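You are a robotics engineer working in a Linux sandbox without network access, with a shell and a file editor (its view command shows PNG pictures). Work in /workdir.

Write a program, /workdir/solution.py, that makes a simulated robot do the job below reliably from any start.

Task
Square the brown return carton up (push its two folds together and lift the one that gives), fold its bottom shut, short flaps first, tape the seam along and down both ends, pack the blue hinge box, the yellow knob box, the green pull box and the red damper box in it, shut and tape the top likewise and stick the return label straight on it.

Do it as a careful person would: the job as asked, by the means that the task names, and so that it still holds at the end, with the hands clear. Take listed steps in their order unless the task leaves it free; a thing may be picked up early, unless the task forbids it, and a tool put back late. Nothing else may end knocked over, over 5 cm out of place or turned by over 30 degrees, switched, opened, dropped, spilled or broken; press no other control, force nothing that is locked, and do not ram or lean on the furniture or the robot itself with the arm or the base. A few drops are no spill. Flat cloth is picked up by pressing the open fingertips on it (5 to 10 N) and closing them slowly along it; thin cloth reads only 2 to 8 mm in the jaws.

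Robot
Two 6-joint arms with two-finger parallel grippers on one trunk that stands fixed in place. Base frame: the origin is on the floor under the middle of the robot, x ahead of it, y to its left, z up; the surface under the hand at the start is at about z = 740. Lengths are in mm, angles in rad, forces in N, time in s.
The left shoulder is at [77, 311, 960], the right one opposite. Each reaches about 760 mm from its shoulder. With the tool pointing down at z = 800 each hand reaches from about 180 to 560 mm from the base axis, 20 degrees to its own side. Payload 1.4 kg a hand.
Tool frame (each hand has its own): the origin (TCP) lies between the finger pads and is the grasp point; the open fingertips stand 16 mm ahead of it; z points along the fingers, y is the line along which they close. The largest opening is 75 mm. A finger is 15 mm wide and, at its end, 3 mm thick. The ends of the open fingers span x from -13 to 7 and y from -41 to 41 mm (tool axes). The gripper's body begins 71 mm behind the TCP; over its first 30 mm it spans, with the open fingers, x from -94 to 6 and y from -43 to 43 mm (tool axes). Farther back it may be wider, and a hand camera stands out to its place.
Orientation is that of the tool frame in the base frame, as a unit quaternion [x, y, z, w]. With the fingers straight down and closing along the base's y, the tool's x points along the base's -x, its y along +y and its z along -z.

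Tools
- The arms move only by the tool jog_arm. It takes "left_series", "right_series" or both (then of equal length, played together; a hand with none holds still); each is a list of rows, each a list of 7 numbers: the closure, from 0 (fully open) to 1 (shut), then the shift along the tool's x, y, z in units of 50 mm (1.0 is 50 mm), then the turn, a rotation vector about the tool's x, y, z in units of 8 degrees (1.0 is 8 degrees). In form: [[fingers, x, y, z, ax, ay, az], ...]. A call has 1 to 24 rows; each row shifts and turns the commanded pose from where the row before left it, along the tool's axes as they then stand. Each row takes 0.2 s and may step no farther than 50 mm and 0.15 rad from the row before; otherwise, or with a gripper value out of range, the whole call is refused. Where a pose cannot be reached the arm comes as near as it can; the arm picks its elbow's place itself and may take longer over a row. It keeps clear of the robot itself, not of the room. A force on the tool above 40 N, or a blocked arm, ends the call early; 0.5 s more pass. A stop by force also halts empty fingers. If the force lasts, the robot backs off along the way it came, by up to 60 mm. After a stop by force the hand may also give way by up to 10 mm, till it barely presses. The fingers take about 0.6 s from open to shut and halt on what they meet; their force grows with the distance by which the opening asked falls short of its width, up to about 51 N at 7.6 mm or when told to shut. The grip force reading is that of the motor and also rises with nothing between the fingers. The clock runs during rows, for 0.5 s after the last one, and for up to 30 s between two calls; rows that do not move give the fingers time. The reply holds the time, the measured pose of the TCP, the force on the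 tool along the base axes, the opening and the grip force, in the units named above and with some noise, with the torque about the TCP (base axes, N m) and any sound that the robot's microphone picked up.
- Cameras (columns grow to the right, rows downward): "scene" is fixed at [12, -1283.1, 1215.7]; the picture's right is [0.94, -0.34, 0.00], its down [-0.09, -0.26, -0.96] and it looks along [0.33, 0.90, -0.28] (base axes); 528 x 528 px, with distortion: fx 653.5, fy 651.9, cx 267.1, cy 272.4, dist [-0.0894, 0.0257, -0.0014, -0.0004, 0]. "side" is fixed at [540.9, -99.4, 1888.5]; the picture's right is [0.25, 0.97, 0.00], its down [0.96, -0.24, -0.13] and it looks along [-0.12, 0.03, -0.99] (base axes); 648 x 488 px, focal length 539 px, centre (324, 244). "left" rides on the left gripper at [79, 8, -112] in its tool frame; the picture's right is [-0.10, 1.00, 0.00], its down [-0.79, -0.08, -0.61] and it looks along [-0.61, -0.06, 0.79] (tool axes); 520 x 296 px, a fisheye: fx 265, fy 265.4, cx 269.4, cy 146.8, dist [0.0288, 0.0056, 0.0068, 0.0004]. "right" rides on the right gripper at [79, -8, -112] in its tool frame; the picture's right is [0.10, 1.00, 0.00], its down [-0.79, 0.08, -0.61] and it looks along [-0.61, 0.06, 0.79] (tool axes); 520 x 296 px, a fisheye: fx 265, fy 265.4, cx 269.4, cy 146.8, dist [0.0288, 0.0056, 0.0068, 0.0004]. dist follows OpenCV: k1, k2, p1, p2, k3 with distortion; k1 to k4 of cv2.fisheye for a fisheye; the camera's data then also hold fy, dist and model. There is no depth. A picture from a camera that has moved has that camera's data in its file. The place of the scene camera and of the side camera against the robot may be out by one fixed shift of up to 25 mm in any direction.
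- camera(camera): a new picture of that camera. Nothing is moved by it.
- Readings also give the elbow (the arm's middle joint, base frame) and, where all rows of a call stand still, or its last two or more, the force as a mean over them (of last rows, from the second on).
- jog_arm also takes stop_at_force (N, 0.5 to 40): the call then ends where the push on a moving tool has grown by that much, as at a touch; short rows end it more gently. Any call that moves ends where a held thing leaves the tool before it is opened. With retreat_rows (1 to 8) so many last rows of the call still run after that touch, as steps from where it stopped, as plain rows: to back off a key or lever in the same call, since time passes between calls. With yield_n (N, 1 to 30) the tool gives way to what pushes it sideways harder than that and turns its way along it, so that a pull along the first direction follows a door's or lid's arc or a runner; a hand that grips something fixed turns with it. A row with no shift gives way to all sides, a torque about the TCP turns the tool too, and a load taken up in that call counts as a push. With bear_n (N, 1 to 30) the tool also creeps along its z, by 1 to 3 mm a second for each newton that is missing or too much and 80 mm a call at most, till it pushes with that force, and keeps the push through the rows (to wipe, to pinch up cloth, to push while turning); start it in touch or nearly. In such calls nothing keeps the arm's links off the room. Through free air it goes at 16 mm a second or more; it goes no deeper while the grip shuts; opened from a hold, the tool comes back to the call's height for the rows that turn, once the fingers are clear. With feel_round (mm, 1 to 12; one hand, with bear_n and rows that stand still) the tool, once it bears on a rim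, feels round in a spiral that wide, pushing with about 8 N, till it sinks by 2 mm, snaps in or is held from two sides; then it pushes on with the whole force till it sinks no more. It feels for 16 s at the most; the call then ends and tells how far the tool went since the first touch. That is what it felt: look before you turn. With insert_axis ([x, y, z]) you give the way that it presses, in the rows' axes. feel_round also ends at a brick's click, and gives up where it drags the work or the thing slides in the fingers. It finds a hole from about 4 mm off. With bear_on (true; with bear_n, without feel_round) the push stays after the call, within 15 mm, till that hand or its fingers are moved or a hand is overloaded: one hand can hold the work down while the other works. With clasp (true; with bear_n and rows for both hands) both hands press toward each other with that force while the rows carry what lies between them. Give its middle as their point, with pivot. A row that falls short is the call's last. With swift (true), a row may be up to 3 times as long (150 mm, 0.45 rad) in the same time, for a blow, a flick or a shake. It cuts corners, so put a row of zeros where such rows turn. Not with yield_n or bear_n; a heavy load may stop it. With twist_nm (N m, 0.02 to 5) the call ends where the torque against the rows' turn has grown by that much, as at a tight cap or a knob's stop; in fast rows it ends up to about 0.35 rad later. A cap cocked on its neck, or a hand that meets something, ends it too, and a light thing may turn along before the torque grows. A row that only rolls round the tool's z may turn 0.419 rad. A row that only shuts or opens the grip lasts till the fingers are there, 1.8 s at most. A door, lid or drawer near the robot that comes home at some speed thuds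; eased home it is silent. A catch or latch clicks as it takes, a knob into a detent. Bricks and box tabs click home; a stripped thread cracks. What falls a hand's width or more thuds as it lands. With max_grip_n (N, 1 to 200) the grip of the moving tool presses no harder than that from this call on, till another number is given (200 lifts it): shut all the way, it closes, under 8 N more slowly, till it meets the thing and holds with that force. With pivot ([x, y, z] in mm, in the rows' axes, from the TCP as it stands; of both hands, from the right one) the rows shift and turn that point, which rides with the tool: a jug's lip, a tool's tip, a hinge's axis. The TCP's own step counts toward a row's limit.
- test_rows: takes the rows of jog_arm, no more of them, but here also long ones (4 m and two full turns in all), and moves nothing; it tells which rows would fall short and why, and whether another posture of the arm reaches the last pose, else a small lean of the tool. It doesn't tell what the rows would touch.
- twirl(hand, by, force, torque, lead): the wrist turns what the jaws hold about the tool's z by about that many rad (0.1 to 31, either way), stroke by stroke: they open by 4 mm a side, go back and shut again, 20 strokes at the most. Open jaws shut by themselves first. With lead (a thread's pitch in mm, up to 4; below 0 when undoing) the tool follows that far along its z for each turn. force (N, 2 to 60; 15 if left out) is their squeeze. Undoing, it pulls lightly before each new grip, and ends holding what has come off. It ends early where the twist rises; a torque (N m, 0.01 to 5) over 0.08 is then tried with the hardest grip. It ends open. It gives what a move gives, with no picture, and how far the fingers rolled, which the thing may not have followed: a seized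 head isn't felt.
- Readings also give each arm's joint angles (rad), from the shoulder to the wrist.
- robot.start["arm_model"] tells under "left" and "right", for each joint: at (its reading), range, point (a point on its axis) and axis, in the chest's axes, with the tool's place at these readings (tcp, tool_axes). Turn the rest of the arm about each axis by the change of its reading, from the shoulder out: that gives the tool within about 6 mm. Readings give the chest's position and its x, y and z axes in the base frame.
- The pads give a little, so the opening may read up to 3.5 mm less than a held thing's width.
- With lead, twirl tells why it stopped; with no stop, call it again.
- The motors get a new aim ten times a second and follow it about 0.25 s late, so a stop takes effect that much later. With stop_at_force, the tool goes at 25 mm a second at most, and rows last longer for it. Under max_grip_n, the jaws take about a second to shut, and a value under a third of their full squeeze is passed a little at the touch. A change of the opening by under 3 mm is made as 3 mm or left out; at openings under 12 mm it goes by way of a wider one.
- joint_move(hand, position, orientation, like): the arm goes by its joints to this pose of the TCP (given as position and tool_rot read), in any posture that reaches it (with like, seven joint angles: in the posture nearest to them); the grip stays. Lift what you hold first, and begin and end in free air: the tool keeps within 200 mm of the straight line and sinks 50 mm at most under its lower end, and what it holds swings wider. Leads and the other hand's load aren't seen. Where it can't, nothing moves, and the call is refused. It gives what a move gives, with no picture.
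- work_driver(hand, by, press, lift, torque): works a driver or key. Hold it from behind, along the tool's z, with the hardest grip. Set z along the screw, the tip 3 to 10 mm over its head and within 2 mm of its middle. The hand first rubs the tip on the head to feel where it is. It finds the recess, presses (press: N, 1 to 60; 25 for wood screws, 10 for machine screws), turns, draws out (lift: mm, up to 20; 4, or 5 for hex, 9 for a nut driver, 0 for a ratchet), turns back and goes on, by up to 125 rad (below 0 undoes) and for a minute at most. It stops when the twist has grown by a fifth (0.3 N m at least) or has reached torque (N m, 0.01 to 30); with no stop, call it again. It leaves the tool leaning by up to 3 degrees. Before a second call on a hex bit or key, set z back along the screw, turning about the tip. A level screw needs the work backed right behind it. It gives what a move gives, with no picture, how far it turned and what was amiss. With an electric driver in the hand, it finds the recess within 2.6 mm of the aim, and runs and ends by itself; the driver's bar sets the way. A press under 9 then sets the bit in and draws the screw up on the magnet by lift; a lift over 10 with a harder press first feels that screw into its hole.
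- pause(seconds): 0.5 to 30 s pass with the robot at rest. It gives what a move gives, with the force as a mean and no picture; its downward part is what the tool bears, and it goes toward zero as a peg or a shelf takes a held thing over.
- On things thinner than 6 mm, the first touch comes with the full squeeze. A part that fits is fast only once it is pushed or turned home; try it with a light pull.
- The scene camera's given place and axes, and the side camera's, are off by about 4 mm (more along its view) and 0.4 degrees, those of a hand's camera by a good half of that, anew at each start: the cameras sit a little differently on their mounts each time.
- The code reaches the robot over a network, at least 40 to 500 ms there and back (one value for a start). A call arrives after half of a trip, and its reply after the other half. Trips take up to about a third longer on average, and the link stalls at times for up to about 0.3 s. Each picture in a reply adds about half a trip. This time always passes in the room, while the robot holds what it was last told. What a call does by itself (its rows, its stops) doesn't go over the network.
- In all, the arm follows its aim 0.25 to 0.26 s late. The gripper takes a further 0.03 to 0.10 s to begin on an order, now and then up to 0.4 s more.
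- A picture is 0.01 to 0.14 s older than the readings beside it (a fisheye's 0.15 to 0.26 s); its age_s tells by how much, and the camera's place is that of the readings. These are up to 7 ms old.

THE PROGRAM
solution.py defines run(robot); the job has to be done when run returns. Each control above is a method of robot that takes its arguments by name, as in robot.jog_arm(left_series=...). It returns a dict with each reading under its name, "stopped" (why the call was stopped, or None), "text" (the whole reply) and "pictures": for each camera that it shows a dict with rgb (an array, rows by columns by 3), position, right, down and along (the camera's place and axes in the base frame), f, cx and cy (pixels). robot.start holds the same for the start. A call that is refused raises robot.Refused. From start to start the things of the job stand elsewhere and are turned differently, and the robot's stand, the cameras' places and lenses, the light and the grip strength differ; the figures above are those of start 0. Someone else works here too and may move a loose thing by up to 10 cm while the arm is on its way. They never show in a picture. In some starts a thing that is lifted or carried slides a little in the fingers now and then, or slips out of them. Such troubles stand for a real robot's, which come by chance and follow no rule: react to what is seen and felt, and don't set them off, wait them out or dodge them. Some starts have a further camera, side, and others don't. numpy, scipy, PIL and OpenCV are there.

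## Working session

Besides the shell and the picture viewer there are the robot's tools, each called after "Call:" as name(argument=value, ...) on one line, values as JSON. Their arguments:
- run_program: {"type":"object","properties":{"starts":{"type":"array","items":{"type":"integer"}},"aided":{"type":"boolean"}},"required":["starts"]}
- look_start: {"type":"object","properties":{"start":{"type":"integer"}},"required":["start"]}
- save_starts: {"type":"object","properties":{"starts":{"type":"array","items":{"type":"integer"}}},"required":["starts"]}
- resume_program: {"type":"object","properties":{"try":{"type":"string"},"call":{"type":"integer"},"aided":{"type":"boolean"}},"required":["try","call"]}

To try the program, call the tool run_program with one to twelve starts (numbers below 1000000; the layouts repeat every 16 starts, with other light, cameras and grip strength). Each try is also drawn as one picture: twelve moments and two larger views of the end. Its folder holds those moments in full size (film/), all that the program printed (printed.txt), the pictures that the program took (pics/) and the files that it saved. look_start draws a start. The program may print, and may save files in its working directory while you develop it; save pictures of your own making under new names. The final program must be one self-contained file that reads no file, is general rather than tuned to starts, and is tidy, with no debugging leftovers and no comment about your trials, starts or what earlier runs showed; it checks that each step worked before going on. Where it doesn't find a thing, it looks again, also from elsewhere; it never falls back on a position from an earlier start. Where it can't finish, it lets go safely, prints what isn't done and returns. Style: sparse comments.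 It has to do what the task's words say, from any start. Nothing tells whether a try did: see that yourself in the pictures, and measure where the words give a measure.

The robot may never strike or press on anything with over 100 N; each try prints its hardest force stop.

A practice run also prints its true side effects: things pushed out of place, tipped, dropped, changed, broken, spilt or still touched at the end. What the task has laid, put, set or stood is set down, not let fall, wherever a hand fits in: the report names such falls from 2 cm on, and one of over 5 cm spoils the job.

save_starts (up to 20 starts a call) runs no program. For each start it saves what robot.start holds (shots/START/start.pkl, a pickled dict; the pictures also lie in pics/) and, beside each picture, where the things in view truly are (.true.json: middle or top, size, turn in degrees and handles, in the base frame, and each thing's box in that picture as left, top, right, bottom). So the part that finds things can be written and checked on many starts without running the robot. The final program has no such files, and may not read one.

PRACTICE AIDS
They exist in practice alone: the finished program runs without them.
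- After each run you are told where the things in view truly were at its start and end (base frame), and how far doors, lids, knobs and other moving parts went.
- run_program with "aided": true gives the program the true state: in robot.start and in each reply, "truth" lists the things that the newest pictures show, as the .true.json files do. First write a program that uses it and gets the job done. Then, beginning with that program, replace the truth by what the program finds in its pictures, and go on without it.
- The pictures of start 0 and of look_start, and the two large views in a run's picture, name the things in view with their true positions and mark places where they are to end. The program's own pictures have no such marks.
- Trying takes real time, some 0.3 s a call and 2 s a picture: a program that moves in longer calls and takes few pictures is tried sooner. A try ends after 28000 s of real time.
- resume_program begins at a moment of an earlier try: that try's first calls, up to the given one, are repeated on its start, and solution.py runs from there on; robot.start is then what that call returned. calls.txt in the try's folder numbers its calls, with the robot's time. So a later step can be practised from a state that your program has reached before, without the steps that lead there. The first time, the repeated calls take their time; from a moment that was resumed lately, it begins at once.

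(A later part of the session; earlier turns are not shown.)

```bash
cd /workdir && python3 mk.py && cat src/a_geom.py src/b_arm.py src/c_rig.py
```

```text
"""Sets up, packs, tapes and labels the return carton. Lengths in mm, angles in degrees unless they are joints."""
import re
from collections import namedtuple
from contextlib import suppress
from functools import cached_property, partial
from heapq import heappop, heappush
from itertools import combinations, islice, product

import cv2
import numpy as np
from scipy.sparse import csr_matrix
from scipy.spatial.distance import cdist
from scipy.spatial.transform import Rotation

X, Y, Z = np.eye(3)
NONE = np.zeros(3)
rad, deg, norm = np.radians, np.degrees, np.linalg.norm


class Trouble(Exception):
    """A step did not go as planned."""


class Miss(Trouble):
    """The hand does not have the thing that it should."""


# ---------------------------------------------------------------- geometry

def vec(*a):
    return np.array(a, float)


def unit(v):
    return v / (norm(v, axis=-1, keepdims=True) + 1e-12)


def sin(a):
    return np.sin(rad(a))


def cos(a):
    return np.cos(rad(a))


def wrap(a, period=360):
    return (a + period / 2) % period - period / 2


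def heading(v):
    return deg(np.arctan2(v[1], v[0]))


def spin(v):
    return Rotation.from_rotvec(v).as_matrix()


def turn(axis, angle):
    return spin(axis * rad(angle))


def rotvec(R):
    return Rotation.from_matrix(R).as_rotvec()


def frame(z, x):
    z = unit(z)
    x = unit(x - z * (z @ x))
    return np.c_[x, np.cross(z, x), z]


def down(yaw=0, lean=0, side=0):
    """Fingers down; lean tips them toward yaw, side to the left of it."""
    return turn(Z, yaw) @ turn(X, side) @ turn(Y, -lean) @ np.diag([-1., 1, -1])


class Place(namedtuple('Place', 'p R')):
    """A frame; calling it turns own coordinates into base coordinates."""

    def __call__(self, *a):
        return self.p + np.asarray(a[0] if len(a) == 1 else a, float) @ self.R.T

    def local(self, points):
        return (points - self.p) @ self.R

    def block(self, low, high):
        low, high = vec(*low), vec(*high)
        return Place(self((low + high) / 2), self.R), (high - low) / 2

    @property
    def yaw(self):
        return heading(self.R[:, 0])


def place(x, y, z, yaw=0):
    return Place(vec(x, y, z), turn(Z, yaw))


def distance(points, block):
    middle, half = block
    d = np.abs(middle.local(points)) - half
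    return norm(np.maximum(d, 0), axis=-1) + np.minimum(d.max(-1), 0)


class Aim(namedtuple('Aim', 'point R at force torque', defaults=(NONE, NONE, NONE))):
    """The tool's point `at` is to be at `point` and exert `force` there."""

    @property
    def tcp(self):
        return self.point - self.R @ self.at

    def by(self, shift):
        return self._replace(point=self.point + shift)

    def back(self, way):
        return self.by(-way * self.R[:, 2])

    def carried(self, old, new):
        return self._replace(point=new(old.local(self.point)), R=new.R @ old.R.T @ self.R)

    def push(self, force, torque=NONE):
        return self._replace(force=force, torque=torque)

    def about(self, at):
        lever = self.R @ (self.at - at)
        return Aim(self.point - lever, self.R, at, self.force, self.torque + np.cross(lever, self.force) / 1000)


def between(a, b, step, swing, n=0):
    a = a.about(b.at)
    r = rotvec(b.R @ a.R.T)
    n = n or int(max(norm(b.point - a.point) / step, deg(norm(r)) / swing, norm(b.force - a.force) / 2) - 1e-6) + 1
    return [Aim(a.point + t * (b.point - a.point), spin(t * r) @ a.R, b.at, a.force + t * (b.force - a.force),
                a.torque + t * (b.torque - a.torque)) for t in np.arange(1, n + 1) / n]


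def shortest(nodes, scale, clear):
    """A way from the first node to the second; scale turns their units into checked steps."""
    cost = cdist(nodes * scale, nodes * scale) + 2
    queue, reached = [(0, 0, [0, 0])], set()
    for _ in range(4000):
        if not queue:
            break
        _, length, path = heappop(queue)
        a, b = path[-2:]
        if b in reached or not clear(np.linspace(nodes[a], nodes[b], int(cost[a, b]))).all():
            continue
        if b == 1:
            return nodes[path[1:]]
        reached.add(b)
        for c in set(range(len(nodes))) - reached:
            heappush(queue, (length + cost[b, c] + cost[c, 1], length + cost[b, c], path + [c]))
    return None


def ramp(*rows, step):
    """Rows filled in so that no column changes by more than its step."""
    rows = vec(*rows)
    return [row for a, b in zip(rows, rows[1:])
            for row in np.linspace(a, b, int(np.max(np.abs(b - a) / step) - 1e-6) + 2)[1:]]


def choose(options, rate, enough, least, what):
    """The first option that is good enough, or else the best."""
    best, mark = None, least
    for option in options:
        value = rate(option)
        if value >= enough:
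            return option
        if value > mark:
            best, mark = option, value
    if best is None:
        raise Trouble(f'no room or reach {what}')
    return best


# ---------------------------------------------------------------- the arms

UPPER, FORE, WRIST, CRANK = 264, 252.2, 74.1, rad(13.76)
ROLL_POINT = vec(-44, 0, -166.3)
RANGE = rad(vec([-148, 173], [-88, 118], [2, 175], [-88, 88], [2, 178], [-118, 118]))
STIFFNESS = vec(80, 80, 80, 10, 10, 10)
BACKLASH = rad(vec(.25, .45, .52, .45, .45, .43))
FLEX = rad(vec(0, .04, .04, .33, .6, 0))
TIP = vec(0, 0, 15)
OPENING = 75
HAND, FINGER_ENDS = slice(10, None), slice(10, 16)
TABLE = 740

Chain = namedtuple('Chain', 'p R points axes')


class Arm:
    def __init__(self, name, reading):
        self.name, self.sign = name, 1 if name == 'left' else -1
        self.base = vec(*reading['chest position']) + vec(60, 300 * self.sign, 0)
        self.lens = vec(79, 8 * self.sign, -112)
        self.closure, self.adrift, self.pull = 0., False, NONE
        self.tune(np.zeros(21))
        self.hold()
        self.read(reading)
        self.rebase()

    def tune(self, faults):
        self.faults = faults
        self.offset, self.mount, self.optics, tilt, shift = np.split(faults, (6, 12, 16, 18))
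        self.seat = Place(self.base + shift, spin(np.r_[tilt, 0]))

    def hold(self, weight=0, centre=NONE, balls=()):
        self.weight, self.centre, self.balls = weight, centre, np.reshape(balls, (-1, 4))
        self.laden = weight > 0

    def read(self, reading):
        key = self.name + '_'
        self.told = Place(vec(*reading[key + 'position']), Rotation.from_quat(reading[key + 'tool_rot']).as_matrix())
        self.told_q = vec(*reading[key + 'joint angles'])[[0, 1, 3, 4, 5, 6]]
        if self.name == 'left':
            self.told_q = self.told_q * vec(-1, 1, 1, 1, -1, -1) + vec(0, 0, 0, 0, np.pi, 0)
        self.opening, self.force = reading[key + 'opening'], vec(*reading[key + 'wrist_force'])

    def rebase(self):
        self.sent, self.aim, self.aim_q, self.play = self.told, Aim(*self.pose), self.q, np.zeros(6)

    def chain(self, q, told=False):
        seat = Place(self.base, np.eye(3)) if told else self.seat
        q, (ahead, left, up) = np.moveaxis(q, -1, 0)[..., None], seat.R.T
        out, across = np.cos(q[0]) * ahead + np.sin(q[0]) * left, np.cos(q[0]) * left - np.sin(q[0]) * ahead
        upper, fore, wrist = (np.sin(a) * out + np.cos(a) * up for a in (q[1], q[1] + q[2] - CRANK, q[1] + q[2] + q[3]))
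        points = np.cumsum([seat.p + 0 * out, 20 * out, UPPER * upper, FORE * fore, WRIST * wrist, 0 * out], 0)
        below = np.cross(across, wrist)
        z, flank = np.sin(q[4]) * wrist + np.cos(q[4]) * across, np.sin(q[4]) * across - np.cos(q[4]) * wrist
        R = np.stack([np.cos(q[5]) * below + np.sin(q[5]) * flank, np.cos(q[5]) * flank - np.sin(q[5]) * below, z], -1)
        axes = np.stack([up + 0 * out, across, across, across, below, z], -2)
        return Chain(points[5] - R @ ROLL_POINT, R, np.moveaxis(points, 0, -2), axes)

    def joints(self, aim):
        w = self.seat.local(aim.tcp + aim.R @ ROLL_POINT)
        q0 = np.arctan2(w[1], w[0])
        c, s = np.cos(q0), np.sin(q0)
        L = vec([c, s, 0], [-s, c, 0], [0, 0, 1]) @ self.seat.R.T @ aim.R
        pitch = np.arctan2(-L[2, 2], L[0, 2])
        out, up = np.hypot(w[0], w[1]) - 20 - WRIST * np.cos(pitch), w[2] + WRIST * np.sin(pitch)
        d = np.hypot(out, up)
        lift, bend = np.arccos(np.clip([(d ** 2 + UPPER ** 2 - FORE ** 2) / (2 * d * UPPER),
                                        (d ** 2 - UPPER ** 2 - FORE ** 2) / (2 * UPPER * FORE)], -1, 1))
        q1, q2 = np.arctan2(out, up) - lift, bend + CRANK
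        below = vec(-np.sin(pitch), 0, -np.cos(pitch)) @ L
        return vec(q0, q1, q2, wrap(pitch + np.pi / 2 - q1 - q2, 2 * np.pi), np.arccos(np.clip(L[1, 2], -1, 1)),
                   np.arctan2(-below[1], below[0]))

    def leeway(self, q):
        """Degrees left to a joint's end, a straight elbow or a locked wrist."""
        q = q - self.offset
        limits = RANGE + rad(vec([0, 0], [0, 0], [20, 0], [0, 0], [6, -6], [0, 0]))
        return deg(np.minimum(q - limits[:, 0], limits[:, 1] - q)).min(-1)

    def reach(self, *aims):
        return min(self.leeway(self.joints(a)) for a in aims)

    def levers(self, chain, point):
        return np.cross(chain.axes, point - chain.points)

    def bearing(self, chain):
        return self.levers(chain, chain.p + chain.R @ self.centre)[:, 2] * self.weight / 1000

    def give(self, chain, aim):
        """How far the joints yield to the load and the aim's force."""
        levers = self.levers(chain, chain.p + chain.R @ aim.at)
        return (levers @ aim.force / 1000 + chain.axes @ aim.torque + self.bearing(chain)) / STIFFNESS

    def lead(self, aim):
        q = self.joints(aim)
        return q - self.error(q) + self.give(self.chain(q), aim)

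    def eased(self):
        """The motors' pose with a long lead shortened by what the joints' friction bears; the arm stays put."""
        q = self.joints(Aim(*self.sent))
        chain = self.chain(q)
        up = self.levers(chain, chain.p)[:, 2]
        lead, soft = self.give(chain, self.aim) @ up, up / STIFFNESS
        if self.weight < GUN_WEIGHT or abs(lead) < 41:
            return self.sent
        return Place(*self.chain(q - 22 * np.sign(lead) * soft / (soft @ up))[:2])

    def row(self, step):
        self.sent = Place(self.sent(step[:3] * 50), self.sent.R @ spin(rad(step[3:] * 8)))
        return [self.closure, *step.tolist()]

    def error(self, q):
        """True joint angles minus the motors' readings."""
        c = self.chain(q)
        links = [((c.points[1] + c.points[2]) / 2, 13.7, 1), ((c.points[2] + c.points[3]) / 2, 9.8, 2),
                 (c.points[4], 4.9, 3), (c.p + c.R @ vec(-45, 0, -100), 8.8, 5)]
        own = sum(self.levers(c, p)[:, 2] * weight * (np.arange(6) <= last) for p, weight, last in links) / 1000
        return self.offset - FLEX * (own + self.bearing(c))

    @property
    def q(self):
        return self.told_q + self.error(self.told_q)

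    @property
    def pose(self):
        told, true = self.chain(self.told_q, True), self.chain(self.q)
        return Place(self.told.p + true.p - told.p, true.R @ told.R.T @ self.told.R)

    def command(self, aim):
        """The motors' pose that brings the soft, slack arm to aim."""
        q = self.joints(aim)
        change = q - self.aim_q
        most = np.maximum(1, np.abs(self.play) - np.abs(change) / rad(3))
        self.play = np.clip(self.play + change / rad(.25), -most, most)
        self.aim, self.aim_q = aim, q
        q = self.lead(aim) + BACKLASH * self.play
        return Place(*self.chain(np.clip(q, RANGE[:, 0] + .005, RANGE[:, 1] - .005), True)[:2])

    def compliance(self, point):
        levers = self.levers(self.chain(self.aim_q), point)
        return levers.T @ (levers / STIFFNESS[:, None]) / 1000

    def tipped(self, aim, angle):
        """The aim with the tool tipped away from the shoulder, which spares the wrist."""
        return aim._replace(R=turn(turn(Z, heading(aim.point - self.base)) @ Y, -angle) @ aim.R)

    def gaze(self, target, way, R):
        """The aim that has target that far from the camera, in the free part of its picture."""
        return Aim(target, R, self.lens + way * vec(-.45, -.045 * self.sign, .89))

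    def body(self, q, closure=None):
        """Centres and radii of balls that cover the arm and what it holds."""
        gap = OPENING / 2 * (1 - (self.closure if closure is None else closure))
        finger = [(0, 2, 10, 6), (-3, 3, -4, 10), (-10, 4, -24, 15), (-8, 6, -52, 15), (-34, 6, -52, 18)]
        hand = [(x, s * min(gap + y, 44 - r), z, r) for x, y, z, r in finger for s in (-1, 1)]
        hand += [(x, y, -92, 22) for x in (-15, -44, -73) for y in (-30, 0, 30)]
        hand += [(-44, 0, -128, 38), (-44, 0, -170, 42), (15, 0, -122, 14), (45, 0, -124, 14), (*self.lens - 9 * Z, 22)]
        hand = np.vstack([hand, self.balls])
        c = self.chain(q)
        shoulder, elbow, wrist = (c.points[..., i, :] for i in (1, 2, 3))
        fore = unit(wrist - elbow)
        top = np.cross(fore, c.axes[..., 1, :])
        links = [(shoulder + t * (elbow - shoulder), r) for t, r in ((.4, 36), (.7, 36), (1, 48))]
        links += [(elbow + a * fore + b * top, r) for a, b, r in ((10, 55, 48), (80, 40, 40), (135, 28, 32),
                                                                  (190, 15, 36), (FORE, 0, 42))]
        links += [(c.points[..., 4, :] - a * c.axes[..., 4, :], r) for a, r in ((0, 42), (60, 38))]
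        centres = c.p[..., None, :] + hand[:, :3] @ np.swapaxes(c.R, -1, -2)
        return np.concatenate([np.stack([p for p, _ in links], -2), centres], -2), np.r_[[r for _, r in links], hand[:, 3]]


class Rig:
    """Moves the arms in true coordinates, round what is known of the room."""

    def __init__(self, robot):
        self.robot = robot
        self.arms = self.left, self.right = Arm('left', robot.start), Arm('right', robot.start)
        self.random = np.random.default_rng(0)
        chest = place(*robot.start['chest position'])
        self.room = {'robot': [chest.block((-150, -440, -190), (160, 440, -102)),
                               chest.block((-85, -40, -100), (-5, 40, 700))],
                     'table': [chest.block((160, -900, -400), (1200, 900, TABLE - chest.p[2]))]}

    def other(self, arm):
        return self.right if arm is self.left else self.left

    def call(self, control, **args):
        try:
            reply = getattr(self.robot, control)(**args)
        except self.robot.Refused as refusal:
            raise Trouble(f'{control} was refused: {refusal}')
        if 'left_position' in reply:
            for arm in self.arms:
                arm.read(reply)
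        return reply

    def wait(self, seconds):
        self.call('pause', seconds=seconds)

    def resync(self, arm):
        """After a stop the motors' aim is not known; this sets it to where the arm is."""
        for goal in [Place(arm.told.p + up * vec(.5, 0, 1), arm.told.R) for up in (0, 25, 60)]:
            with suppress(Trouble):
                if arm.adrift:
                    self.call('joint_move', hand=arm.name, position=goal.p.tolist(),
                              orientation=Rotation.from_matrix(goal.R).as_quat().tolist())
                    arm.sent, arm.adrift = goal, False

    @staticmethod
    def add_row(series, goal):
        """Adds a row toward the goal to each arm's series; tells whether it gets there."""
        steps = {arm: np.r_[arm.sent.local(to.p) / 50, deg(rotvec(arm.sent.R.T @ to.R)) / 8] for arm, to in goal.items()}
        n = int(max(max(norm(step[:3]) / .98, norm(step[3:]) / 1.06) for step in steps.values())) + 1
        for arm, step in steps.items():
            series[arm].append(arm.row(step / n))
        return n == 1

    def play(self, paths, **options):
        """Runs one list of aims for each arm in step with each other."""
        goals = [{arm: arm.command(path[min(i, len(path) - 1)]) for arm, path in paths.items()}
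                 for i in range(max(map(len, paths.values())))]
        before = {arm: arm.sent for arm in self.arms}
        while goals:
            series, owed = {arm: [] for arm in goals[0]}, [goals]
            while goals and len(owed) < 24:
                goals = goals[self.add_row(series, goals[0]):]
                owed.append(goals)
            eased = {arm: arm.eased() for arm in series}
            if any(eased[arm] is not arm.sent for arm in series):
                self.add_row(series, eased)
            reply = self.call('jog_arm', **{arm.name + '_series': rows for arm, rows in series.items()}, **options)
            for arm in self.arms:
                if reply['stopped'] or any(k.startswith(arm.name) and 'out of reach' in k for k in reply):
                    arm.sent, arm.adrift = arm.sent if arm.weight and not reply['stopped'] else arm.told, True
            if reply['stopped']:
                let_go = re.search(r'row (\d+) \((\w+) hand\): the held thing left', reply['stopped'])
                if let_go and not getattr(self, let_go[2]).laden:
                    for arm in self.arms:
                        self.resync(arm)
                    goals = [{**before, **goal} for goal in owed[int(let_go[1]) - 1]]
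                    continue
                for arm in self.arms:
                    arm.rebase()
                raise (Miss if let_go else Trouble)(reply['stopped'])

    def move(self, paths, step=40, swing=7.5, **options):
        """Straight lines through the aims; several arms reach their aims together."""
        rows = {arm: [] for arm in paths}
        for i in range(max(map(len, paths.values()))):
            legs = {arm: between((rows[arm] or [arm.aim])[-1], path[min(i, len(path) - 1)], step, swing)
                    for arm, path in paths.items()}
            n = max(map(len, legs.values()))
            for arm, leg in legs.items():
                rows[arm] += between((rows[arm] or [arm.aim])[-1], leg[-1], step, swing, n)
        self.play(rows, **options)

    def go(self, arm, *aims, **options):
        self.move({arm: aims}, **options)

    def grip(self, arm, closure, force=200):
        arm.closure = closure
        self.play({arm: [arm.aim]}, max_grip_n=force)

    def miss(self, arm):
        return arm.aim.point - arm.pose(arm.aim.at)

    def settle(self, *arms):
        """Takes up the joints' slack in free air."""
        for _ in range(2):
            off = [arm for arm in arms if norm(self.miss(arm)) > 1.2]
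            for arm in off:
                e = arm.aim_q - arm.q
                more = np.where(e * arm.play > 0, arm.play + e / BACKLASH, np.sign(e) * .8)
                arm.play = np.clip(np.where(np.abs(e) < rad(.08), arm.play, more), -4, 4)
            if off:
                self.play({arm: [arm.aim] for arm in off})

    def follow(self, paths, free=False, gain=.6, most=12):
        """Aim by aim, with a pull that grows against the miss; if free, only across the aim's force."""
        for i in range(max(map(len, paths.values()))):
            aims = {arm: path[min(i, len(path) - 1)] for arm, path in paths.items()}
            across = {arm: np.linalg.svd([aim.force])[2][1:] if free and aim.force.any() else np.eye(3)
                      for arm, aim in aims.items()}
            pull = {arm: axes.T @ axes @ arm.pull for arm, axes in across.items()}
            self.play({arm: [aim.push(aim.force + pull[arm], aim.torque)] for arm, aim in aims.items()})
            for arm, axes in across.items():
                give = axes @ arm.compliance(arm.aim.point) @ axes.T + .3 * np.eye(len(axes))
                force = pull[arm] + gain * axes.T @ np.linalg.solve(give, axes @ self.miss(arm))
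                arm.pull = force * min(1, most / (norm(force) + 1e-9))

    def gaps(self, arm, q, closure=None, skip=(), partner=None):
        """Room left between each ball of the arm and each obstacle; partner lists the other arm's aims."""
        centres, radii = arm.body(q, closure)
        gaps = [distance(centres, block) for name, blocks in self.room.items() if name not in skip for block in blocks]
        shoulder = norm(centres - arm.base, axis=-1) - 65
        shoulder[..., :2] = 1000
        gaps.append(shoulder)
        other = self.other(arm)
        for posture in [other.q] if partner is None else map(other.joints, partner):
            balls, size = other.body(posture)
            gaps.append((cdist(centres.reshape(-1, 3), balls) - size).min(1).reshape(centres.shape[:-1]))
        return np.stack(gaps, -1) - radii[:, None]

    def ease(self, arm, aims, closure=None, skip=(), partner=(), tips=True):
        """Above 0 where all aims are in reach and clear; larger is more comfortable."""
        q = np.array([arm.joints(aim) for aim in aims])
        leeway = arm.leeway(q).min()
        if leeway < 0:
            return leeway - 100
        gaps = self.gaps(arm, q, closure, skip, partner)
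        return min(2 * leeway, (gaps if tips else np.delete(gaps, FINGER_ENDS, 1)).min())

    def freedom(self, arm, *aims):
        """Above 0 where the elbow is bent enough to be steady, and the robot lets the hand come so near itself."""
        q = np.array([arm.joints(aim) for aim in aims]) - arm.offset
        centres, radii = arm.body(q, 0)
        gaps = np.minimum(distance(centres, self.room['robot'][0]) - 28, norm(centres - arm.base, axis=-1) - 77) - radii
        return min(deg(q[:, 2]).min() - 44, gaps[:, HAND].min())

    def route(self, arm, goal, skip):
        ends = np.array([arm.q, goal])
        for margin, count in ((22, 0), (22, 120), (8, 300)):
            need = self.gaps(arm, ends, skip=skip).min(0)
            need = np.minimum(need, np.r_[[margin] * (need.shape[1] - 1), margin + 25]) - 3

            def clear(q):
                return (self.gaps(arm, q, skip=skip) > need).all((-1, -2))

            nodes = [arm.joints(Aim(*arm.chain(q)[:2]).back(back).by(up * Z))
                     for q in ends for back, up in product((0, 50, 110), (0, 60, 140))]
            spread = self.random.choice([.1, .25, .5], (count, 1)) * vec(1, .7, .7, 1.2, 1.2, 1)
            mixed = ends[0] + np.clip(self.random.uniform(-.4, 1.4, (count, 1)), 0, 1) * (goal - ends[0])
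            nodes = np.vstack([nodes, mixed + spread * self.random.normal(size=(count, 6))])
            nodes = np.vstack([ends, nodes[(arm.leeway(nodes) > 2) & clear(nodes)]])
            path = shortest(nodes, vec(2, 2, 1.5, 1, 1, .7) / .07, clear)
            if path is not None:
                return path
        raise Trouble(f'the {arm.name} arm finds no free way')

    def travel(self, arm, aim, closure=None, skip=(), pace=1., tries=3):
        """Through free air to aim, by whatever way is clear."""
        if arm.reach(aim) < -2:
            raise Trouble(f'a place is out of the {arm.name} arm\'s reach')
        if arm.adrift:
            arm.rebase()
            self.resync(arm)
        arm.closure, arm.pull = arm.closure if closure is None else closure, NONE
        path, rows = self.route(arm, arm.joints(aim), skip), []
        for a, b in zip(path, path[1:]):
            c = arm.chain(np.linspace(a, b, 21))
            rate = max(norm(np.diff(c.p, axis=0), axis=1).max() / 46,
                       norm(np.diff(c.R, axis=0), axis=(1, 2)).max() / .195, np.abs(b - a).max() / 5)
            c = arm.chain(np.linspace(a, b, int(20 * rate / pace) + 2))
            rows += [Aim(p, R) for p, R in zip(c.p, c.R)][0 if rows else 1:]
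        try:
            self.play({arm: rows[:-1] + [aim]})
            if arm.adrift:
                raise Trouble(f'the {arm.name} arm falls short')
        except Trouble as trouble:
            if isinstance(trouble, Miss) or tries == 1 or norm(arm.force) > 15:
                raise
            self.travel(arm, aim, closure, skip, pace / 2, tries - 1)
```

```bash
cd /workdir && cat src/h_job.py
```

```text
# ---------------------------------------------------------------- the job

LOW_TIP, PIN_TIP = vec(0, -39, 16), vec(0, -3, 15)
SLOTS = {'green': (-31, 12, 7), 'blue': (29, 12, 7), 'red': (-31, 12, 37), 'yellow': (29, 12, 45)}
LEG, END = 58, HALF_L + ROLLER_RADIUS
ALOFT = Aim(vec(330, 560, 1150), down(35, 50))
TAPE_SPOTS = [place(433, y, TABLE, yaw) for y, yaw in ((-85, 5), (-75, 6), (-65, 7), (-55, 7.5))]
PACK_SPOT = place(412, 30, TABLE, 7)


class Job(Eyes):
    stance = gun_home = None
    packed, labelled, pin_height = frozenset(), False, 5

    def press(self, arm, aim, force):
        """Comes down on aim and tells the height at which it bears."""
        self.go(arm, aim, aim.push(-force * Z), step=4)
        return arm.pose(aim.at)[2]

    # laying the flat carton ready

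    def flat_room(self, poses, *skip, beside=0):
        """The room round the flat carton at each x, y and yaw of its middle, with some more beside its left fold."""
        face = vec(*product(np.linspace(-186 - beside, 186, 13), np.linspace(-127, 127, 8), [6]))
        points = np.array([place(x, y, TABLE, yaw)(face) for x, y, yaw in poses])
        return np.min([distance(points, block).min(1) for block in self.blocks('carton', *skip)]
                      + [self.inside_table(points.mean(1)) - 80], 0)

    def flat_merit(self, pose, *skip):
        """Above 0 where the carton can be squared; larger is better."""
        x, y, yaw = pose
        middle = place(x, y, TABLE, yaw)
        flat = Place(middle(-75, 0, 0), middle.R)
        merit = min(520 - x, y + 60, 150 - y, 2 * (15 - abs(yaw + 90)), self.flat_room(vec(pose), *skip, beside=50)[0] + 6,
                    self.inside_table(flat(0, -127, 0)) - 20)
        if merit < -15:
            return merit - 100
        return min(merit, self.ease(self.right, [self.lifter(flat, 0, 0).by(30 * flat.R[:, 0])], 0, ['carton', 'table', *skip]) + 5,
                   self.ease(self.left, [self.pin(flat, -142, 0), self.pin(flat, -119, 0, 25)], 1, ['carton', 'table', *skip]))

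    def drag(self, start, end, gape):
        """Slides the flat carton with a fingertip of each hand pressed on it."""
        spots = [place(x, y, TABLE + 9, yaw) for x, y, yaw in ramp(start, start, end, step=(8, 8, 3))]

        def touches(arm, x, y, swing, some=slice(None)):
            lean = np.interp(max(norm((spot(x, y, 0) - arm.base)[:2]) for spot in (spots[0], spots[-1])), (420, 660), (0, 45))
            return [Aim(spot(x, y, 0), down(heading(spot(x, y, 0) - arm.base) + swing * arm.sign, lean), vec(4, 0, 16))
                    for spot in spots[some]]

        def rate(option):
            paths = {arm: touches(arm, sign * option[0], sign * option[1], option[2], slice(None, None, max(len(spots) // 3, 1)))
                     for arm, sign in zip(self.arms, (1, -1))}
            uncrossed = min(a.point[1] - b.point[1] for a, b in zip(*paths.values()))
            return min(uncrossed, *[self.ease(arm, [a], 1, ['carton', 'table'], [b]) for arm in self.arms
                                    for a, b in zip(paths[arm], paths[self.other(arm)])])

        spreads = [x for x in (-150, 150, -110, 110, -60, 60) if abs(x) <= max(60, 15 + 150 * cos(gape))]
        x, y, swing = choose(product(spreads, (0, 80, -80, 100), (0, -30)), rate, 25, 5, 'to slide the carton')
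        paths = {arm: touches(arm, sign * x, sign * y, swing) for arm, sign in zip(self.arms, (1, -1))}
        self.rest(self.right)
        for arm, path in paths.items():
            self.travel(arm, path[0].by((40 + 150 * sin(gape)) * Z), 1)
        self.move({arm: [path[0].by(4 * Z), path[0].push(-5 * Z)] for arm, path in paths.items()}, step=12)
        self.move({arm: [b.push(2.5 * unit(b.point - a.point) - 5 * Z) for a, b in zip(path, path[1:])] for arm, path in paths.items()})
        self.note('drag', I(start), I(end), x, y, swing); self.st('dragged', *self.arms)
        self.move({arm: [path[-1].push(-5 * Z), path[-1], path[-1].by((50 + gape) * Z)] for arm, path in paths.items()}, step=15)
        self.carton = place(*end[:2], TABLE, end[2] + 90)
        self.enter('carton', place(*self.carton(0, 75, 0), end[2]))

    def find_flat(self):
        """The unsquared carton's place, and by what angle it gapes if it has been lifted before."""
        if not self.stance:
            return self.find('carton', *self.arms), 0
        self.find_carton(SPRUNG)
        return place(*self.carton(0, -75 * sin(self.shear), 0), self.carton.yaw - 90), 90 + self.shear

    def lay_ready(self):
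        """Slides the flat carton to where both hands can work on it."""
        for tries in range(8):
            flat, gape = self.find_flat()
            now = vec(*flat(75, 0, 0)[:2], wrap(flat.yaw + 90) - 90)
            if self.flat_merit(now) > -2 * tries:
                return flat, gape
            goals = sorted(product(range(425, 510, 10), range(-40, 145, 10), range(-99, -80, 3)),
                           key=lambda goal: norm(goal - now) + 4 * abs(goal[2] + 90))
            goal = choose(goals, self.flat_merit, 15, -np.inf, 'to square the carton')
            if self.flat_merit(goal) < 5:
                goal = choose(sorted(goals, key=lambda goal: goal[1]), lambda goal: self.flat_merit(goal, *BOXES), 12, 0,
                              'to square the carton')
                self.make_room(place(*goal[:2], TABLE, goal[2]).block((-250, -145, 0), (200, 145, 1)))
            nodes = np.vstack([now, goal, (now + goal) / 2 + self.random.uniform(-1, 1, (150, 3)) * (90, 120, abs(now - goal)[2] / 2 + 5)])
            for skip in ((), BOXES):
                need = min(8, *self.flat_room(nodes[:2], *skip)) - 3
                path = shortest(nodes, vec(.1, .1, .35), lambda poses: self.flat_room(poses, *skip) > need)
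                if path is not None:
                    break
            else:
                raise Trouble('there is no way to slide the carton')
            self.drag(now, now + (path[1] - now) * min(1, 45 / (abs(path[1] - now)[2] + 1)), gape)
        raise Trouble('the flat carton does not slide into place')

    # squaring

    @staticmethod
    def pin(flat, y, z, lean=0):
        return Aim(flat(0, y, z), flat.R @ turn(Y, -lean) @ down(0, 0, 35), PIN_TIP)

    @staticmethod
    def lifter(flat, angle, off=3, force=2):
        wall = Place(flat(110, -105, 0), flat.R @ turn(Y, -angle))
        return Aim(wall(np.interp(angle, (0, 50), (140, 128)), 0, -off), flat.R @ down(90, 0, 42), LOW_TIP,
                   force * wall.R[:, 2] - max(cos(angle), 0) * flat.R[:, 0])

    def pin_flat(self, flat, gape):
        """Sets the left fingertips on the ledge of the lower bottom flap."""
        left = self.left
        self.travel(left, self.pin(flat, -142, 40), 1)
        if not gape:
            self.check_stayed('carton', *self.arms)
        self.go(left, self.pin(flat, -142, 10), step=15)
        floor = self.press(left, self.pin(flat, -142, 0), 2) - TABLE
        pressed = self.press(left, self.pin(flat, -142, 0), 8)
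        y, z = (-113, floor + 10) if gape > 14 else (-119, floor + self.pin_height)
        self.go(left, self.pin(flat, -142, 0), self.pin(flat, -142, z + 4), self.pin(flat, -136, z), step=3)
        self.settle(left)
        self.go(left, self.pin(flat, y, z), step=3)
        self.note('pin free', left.pose(PIN_TIP)[2] - TABLE - floor)
        ledge = self.press(left, self.pin(flat, y, floor + 3), 8) - pressed
        self.note('ledge', ledge)
        if abs(ledge - 3) > 1.8:
            self.pin_height += 1.2 * np.sign(3 - ledge)
            self.go(left, self.pin(flat, y, z), self.pin(flat, -142, 70), step=12)
            raise Miss('the ledge was missed')

    def get_under(self, flat, gape):
        """Pins the carton and slides a right finger under its right fold; tells where the carton then lies."""
        right = self.right
        under = (self.lifter(flat, gape, 15) if gape > 14 else self.lifter(flat, 0, 0)).push(NONE).by(4 * flat.R[:, 1])
        outside = under.by((45 if gape > 14 else 26) * flat.R[:, 0])
        self.travel(right, outside.by(60 * Z), 0)
        self.pin_flat(flat, gape)
        self.go(right, outside.by(12 * Z), step=20)
        if gape > 14:
            self.go(right, outside, under, step=8)
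            return flat
        floor = self.press(right, outside, 2) - TABLE
        for level in floor + vec(1.5, 0, -1.5):
            self.go(right, outside.by((floor + 4) * Z), outside.by(level * Z), step=3)
            self.settle(right)
            self.go(right, under.by(level * Z), step=4)
            self.note('floor', floor, right.pose(LOW_TIP)[2] - TABLE - floor); self.st('under', right)
            if right.pose(LOW_TIP)[2] < TABLE + floor + 2.6:  # any higher, it is between the layers
                break
        return Place(flat(0, 4, floor), flat.R)

    def lift_wall(self, flat, angles, force):
        """Goes a stretch at a time, and stops if the pinning fingertips have dropped off their flap."""
        left, right = self.arms
        pinned = left.pose(PIN_TIP)[2]
        for i in range(0, len(angles), 4):
            self.go(right, *[self.lifter(flat, a, force=force) for a in angles[i:i + 4]], step=8)
            self.note('pin', angles[i], round(left.pose(PIN_TIP)[2] - pinned, 1))
            if left.pose(PIN_TIP)[2] < pinned - 1.8:
                self.go(right, right.aim.push(NONE).by(45 * flat.R[:, 0]), step=12)
                raise Trouble('the fingertips slipped off the flap')

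    def square(self):
        left, right = self.arms
        flat, gape = self.lay_ready()
        flat = self.get_under(flat, gape)
        self.stance = SPRUNG
        self.carton_lies(place(*flat.p, flat.yaw + 90), LEGS)
        self.lift_wall(flat, np.arange(max(gape - 5, 4), 105, 5), 2)
        held = left.aim.about(PIN_TIP + 6 * X)
        leaning = held._replace(R=turn(flat.R[:, 1], -25) @ held.R)
        self.go(left, leaning, swing=4)
        self.lift_wall(flat, range(110, 136, 5), 3)
        self.tell()
        self.wait(20)
        self.go(right, *[self.lifter(flat, a, 8, 0) for a in range(135, 80, -10)], self.lifter(flat, 80, 8, 0).back(60), step=15)
        loose = leaning.push(NONE)
        self.go(left, loose, loose.by(5 * Z), loose.by(flat.R @ vec(0, -25, 20)), step=12)
        self.find_carton(Stance(LEGS, True))

    # turning the carton over

    def pinch_flap(self, length, spot):
        """Pinches the lying carton's upper flap; gives the arm and its way to tip the carton onto spot."""
        lying = self.carton
        first, last = lying((length + FLAP) / 2, 0, 0), spot(-HALF_W, 0, 0)

        def lifting(pitch, arm, slant, y):
            part, aside, lift, bend = (np.interp(pitch, (0, 20, 35, 45, 70, 80, 90), column) for column in (
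                (0, .18, .4, .55, 1, 1, 1), (0, 0, 0, .1, 1, 1, 1), (0, 0, 20, 35, 35, 12, 0), (15, 8, 5, 5, 5, 0, 0)))
            R = turn(Z, lying.yaw + aside * wrap(spot.yaw - lying.yaw)) @ turn(Y, pitch)
            edge = first + lying.R @ ((last - first) @ lying.R * (part, aside, 0)) + lift * Z
            hinge = Place(edge + R @ vec(-length, y * arm.sign, 155), R @ turn(Y, bend))
            return Aim(hinge(28 - FLAP, 0, 0), hinge.R @ turn(Z, -slant * arm.sign) @ frame(X, arm.sign * Y))

        def way(grip):
            return [lifting(0, *grip).back(70).by(-15 * Z)] + [lifting(pitch, *grip) for pitch in range(0, 91, 5)]

        grip = choose(product(self.arms[::-1], (35, 45, 25, 55), (20, 40)), lambda grip: self.ease(grip[0], way(grip), 1, ['carton']),
                      15, -8, 'to stand the carton up')
        arm, aims = grip[0], way(grip)
        self.rest(self.other(arm))
        self.travel(arm, aims[0], .2)
        self.go(arm, aims[1].by(-12 * Z), aims[1], step=10)
        self.grip(arm, 1)
        self.st('pinched', arm)
        return arm, aims

    def stand_up(self, length, spot):
        arm, aims = self.pinch_flap(length, spot)
        stances = Stance(length), Stance(length, True)
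        try:
            if arm.opening < 1.5:
                raise Miss('the flap was missed')
            arm.laden = True
            self.go(arm, *aims[2:], step=14, swing=5)
            arm.laden = False
            self.grip(arm, .5)
            self.go(arm, arm.tipped(aims[-1].back(72).by(8 * Z), 22), step=14)
            self.carton_stands(spot, length, FLAP)
        except Miss:
            self.note('MISS carton')
            arm.laden = False
            self.grip(arm, .2)
            self.go(arm, arm.aim.back(70), step=14)
            self.carton_lies(place(*(arm.pose(TIP)[:2] + (length / 2, 0)), TABLE, self.carton.yaw), length)
            self.room['carton'].append(self.carton.block((-120, -130, 0), (120, 130, length + FLAP)))
        self.find_carton(*stances)

    def clamp(self, middle, spot, gap, force, load=NONE):
        """Aims for a fingertip of each hand on the carton's two short walls."""
        return {arm: Aim(middle + spot.R[:, 1] * arm.sign * (HALF_L + gap), down(np.clip(spot.yaw, -10, 10), 12, -50 * arm.sign),
                         vec(6, -3 * arm.sign, 15), load - spot.R[:, 1] * arm.sign * force) for arm in self.arms}

    def carry(self, clamps, step):
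        self.move({arm: [clamp[arm] for clamp in clamps] for arm in self.arms}, step=step)

    def close_in(self, middle, spot, force):
        for arm, aim in self.clamp(middle, spot, 35, 0).items():
            self.travel(arm, aim, 1)
        self.carry([self.clamp(middle, spot, 4, 0), self.clamp(middle, spot, 0, force)], 8)

    def tip_over(self):
        """Clamps the carton between two fingertips and lets it swing over its far edge, away from the robot."""
        self.find_carton(Stance(LEGS, *SHUT))
        spot = self.carton
        edge = choose(range(385, 300, -10), lambda x: distance(
            spot([(x - spot.p[0] + BASE + FLAP, y, 0) for y in (-HALF_L, HALF_L)]), self.room['card'][0]).min(),
            15, -np.inf, 'to tip the carton') - spot.p[0]

        def middle(x, tilt):
            return spot(x * X + turn(Y, tilt) @ vec(-HALF_W - 48, 0, 145))

        self.close_in(middle(HALF_W, 0), spot, 7)
        self.st('clamp', *self.arms)
        self.carry([self.clamp(middle(HALF_W, tilt), spot, 0, 7) for tilt in (2, 4, 7, 10, 14, 18, 22)]
                   + [self.clamp(middle(edge, 22), spot, 0, 7)], 14)
        self.carry([self.clamp(middle(edge, tilt), spot, 0, 7, -.8 * Z) for tilt in range(24, 91, 3)], 12)
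        self.carry([self.clamp(middle(edge, 90), spot, gap, 0) for gap in (0, 35)], 12)
        self.carton_lies(Place(spot(edge + (BASE + FLAP) / 2, 0, 0), spot.R), BASE)
        self.find_carton(Stance(BASE, True), Stance(LEGS, *SHUT))

    def shift(self, goal, height):
        """Slides the standing carton between two fingertips."""
        start, z, drag = self.carton, (100 if height == LEGS else 82), (.3 if height == LEGS else 1.3)
        self.close_in(start(0, 0, z), start, 5)
        spots = [place(x, y, TABLE, yaw) for x, y, yaw in ramp(*[(*s.p[:2], s.yaw) for s in (start, goal)], step=(10, 10, 1.5))]
        self.carry([self.clamp(spot(0, 0, z), spot, 0, 5, drag * unit(goal.p - start.p)) for spot in spots], 12)
        self.follow({arm: [aim] * 4 for arm, aim in self.clamp(goal(0, 0, z), goal, 0, 5).items()}, free=True, most=3)
        self.st('shifted', *self.arms)
        self.carry([self.clamp(goal(0, 0, z), goal, gap, 0) for gap in (0, 35)], 12)
        self.carton_stands(goal, height, 2 * self.room['carton'][0][1][2] - height)

    def stand_at(self, goal, height, slack=1, suits=lambda spot: True):
        """Sees to it that the carton stands close to goal."""
        for _ in range(4):
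            off = np.r_[goal.local(self.carton.p)[:2], self.carton.yaw - goal.yaw]
            self.note('off', off)
            if (np.abs(off) < slack * vec(12, 15, 2.5)).all() and suits(self.carton):
                break
            self.shift(goal, height)
            self.find_carton(Stance(height, False, [self.shorts.mean()], [self.longs.mean()]))

    # flaps

    def fold_short(self, height):
        """Bends the short flaps far enough in for them to stay level; the left one may meet the contents."""
        self.stand_at(self.tape_spot, height, 1.5)
        rim, most = self.rim(height), {self.left: 152 if height == LEGS else 100, self.right: 152}

        def pusher(arm, angle, off=0, force=0):
            hinge = flap(rim, LEFT if arm is self.left else RIGHT, angle)
            lean, early = np.interp(angle, (0, 100, 150), (50, 35, 26)), np.interp(angle, (25, 95), (1, 0))
            R = rim.R @ turn(Y, -30 * early) @ down(-90 * arm.sign, lean) @ turn(Z, -90 * early * arm.sign)
            return Aim(hinge(CARD + off + 2 * cos(angle), 0, 60), R, TIP, -force * hinge.R[:, 0])

        for arm in self.arms:
            self.travel(arm, pusher(arm, 0, 45), 1)
        self.move({arm: [pusher(arm, 0, 8)] for arm in self.arms}, step=15)
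        self.move({arm: [pusher(arm, min(a, most[arm]), 0, np.interp(a, (0, 20, 130, 150), (0, 3, 3, 5)))
                         for a in range(0, 153, 8)] for arm in self.arms}, step=12)
        self.st('short', *self.arms); self.tell()
        self.wait(25)
        self.move({arm: [pusher(arm, min(a, most[arm]), off) for a, off in ((140, 2), (110, 8), (95, 12), (95, 50))]
                   for arm in self.arms}, step=14)
        self.move({arm: [arm.tipped(arm.aim.by(50 * arm.sign * rim.R[:, 1] + 55 * Z), 10)] for arm in self.arms})
        self.tell()
        self.find_carton(Stance(height, shorts=(90, 60, 0)))

    def long_pusher(self, arm, height, angle, y, off=0, force=0):
        hinge = flap(self.rim(height), FAR if arm is self.left else NEAR, angle)
        R = self.carton.R @ turn(Y, -5 if arm is self.left else 0) @ down(-90 * arm.sign, 45)
        return Aim(hinge(CARD + off + 4 * cos(angle), y, 58), R, TIP, -force * hinge.R[:, 0])

    def crease_long(self, height):
        """Folds the near flap and bends the far one in; each hand in turn keeps the carton in place."""
        left, right = self.arms
        rim = self.rim(height)

        def pinch(angle, moment=0):
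            hinge = flap(rim, FAR, angle)
            return Aim(hinge(CARD / 2, 78, 48), hinge.R @ down(-90, 55), torque=-moment * rim.R[:, 1])

        astride = Aim(rim(HALF_W - 12, 66, -1), rim.R @ down(-90, 50), vec(6, 0, 16))
        self.travel(left, left.tipped(astride.by(rim.R @ vec(7, 20, 100)), 12), .5)
        self.travel(right, self.long_pusher(right, height, 0, -45, 45), 1)
        self.go(left, astride.by(rim.R @ vec(7, 12, 40)), astride.by(7 * rim.R[:, 0]).push(-1.5 * Z), step=12)
        left.closure = 1 - 26 / OPENING
        self.move({left: [astride.push(-1.5 * Z)], right: [self.long_pusher(right, height, 0, -45, 2)]}, step=10)
        self.follow({left: [astride] * 4})
        self.st('astride', *self.arms); self.tell()
        angles = range(0, 91, 5)
        force = {a: np.interp(a, (0, 10, 30, 60), (0, 7, 7, 5)) for a in angles}
        self.follow({left: [astride.push(-force[a] * cos(a) * rim.R[:, 0]) for a in angles],
                     right: [self.long_pusher(right, height, a, np.interp(a, (50, 90), (-45, -10)), 0, force[a]) for a in angles]},
                    gain=.5)
        self.st('near', *self.arms); self.tell()
        self.move({left: [astride], right: [self.long_pusher(right, height, 90, -10, 0, 14)]})
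        self.go(left, pinch(0), step=12)
        self.grip(left, 1)
        self.go(left, *[pinch(a, min(.45, a * .04)) for a in range(0, 71, 10)], step=8, swing=4)
        self.tell()
        self.go(left, pinch(55, .25), pinch(36), step=8, swing=4)
        self.grip(left, .7)
        self.st('rolled', left); self.tell()
        self.go(left, pinch(36).back(25).by(rim.R @ vec(0, 10, 45)), step=15)
        left.closure = 1
        self.go(left, left.tipped(self.long_pusher(left, height, 30, 65, 25).by(25 * Z), 18), self.long_pusher(left, height, 30, 45, 15))

    def fold_long(self, height):
        """Presses the long flaps down for long enough that they stay well bent."""
        left, right = self.arms
        self.stand_at(self.tape_spot, height, 1.5)
        if self.longs.min() < 20:
            self.crease_long(height)
        else:
            self.travel(right, self.long_pusher(right, height, 30, -10, 25), 1)
            self.travel(left, self.long_pusher(left, height, 30, 45, 25), 1)
            self.go(right, *[self.long_pusher(right, height, a, -10, 0, max(a - 48, 0) / 3) for a in range(30, 91, 10)], step=8)
        self.go(left, *[self.long_pusher(left, height, a, 45, 0, np.clip((a - 40) / 4, 0, 9)) for a in range(30, 91, 10)], step=8)
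        self.st('far', *self.arms); self.tell()
        self.wait(10)
        self.move({arm: [self.long_pusher(arm, height, a, y, off) for a, off in ((90, 0), (75, 0), (60, 3), (40, 25))]
                   for arm, y in ((left, 45), (right, -10))}, step=12)
        self.move({arm: [arm.tipped(arm.aim.back(50), 12)] for arm in self.arms})
        self.carton_stands(self.carton, height, 55)
        self.tell()
        self.find_carton(Stance(height, False, (90,), (52, 33, 0)))
```

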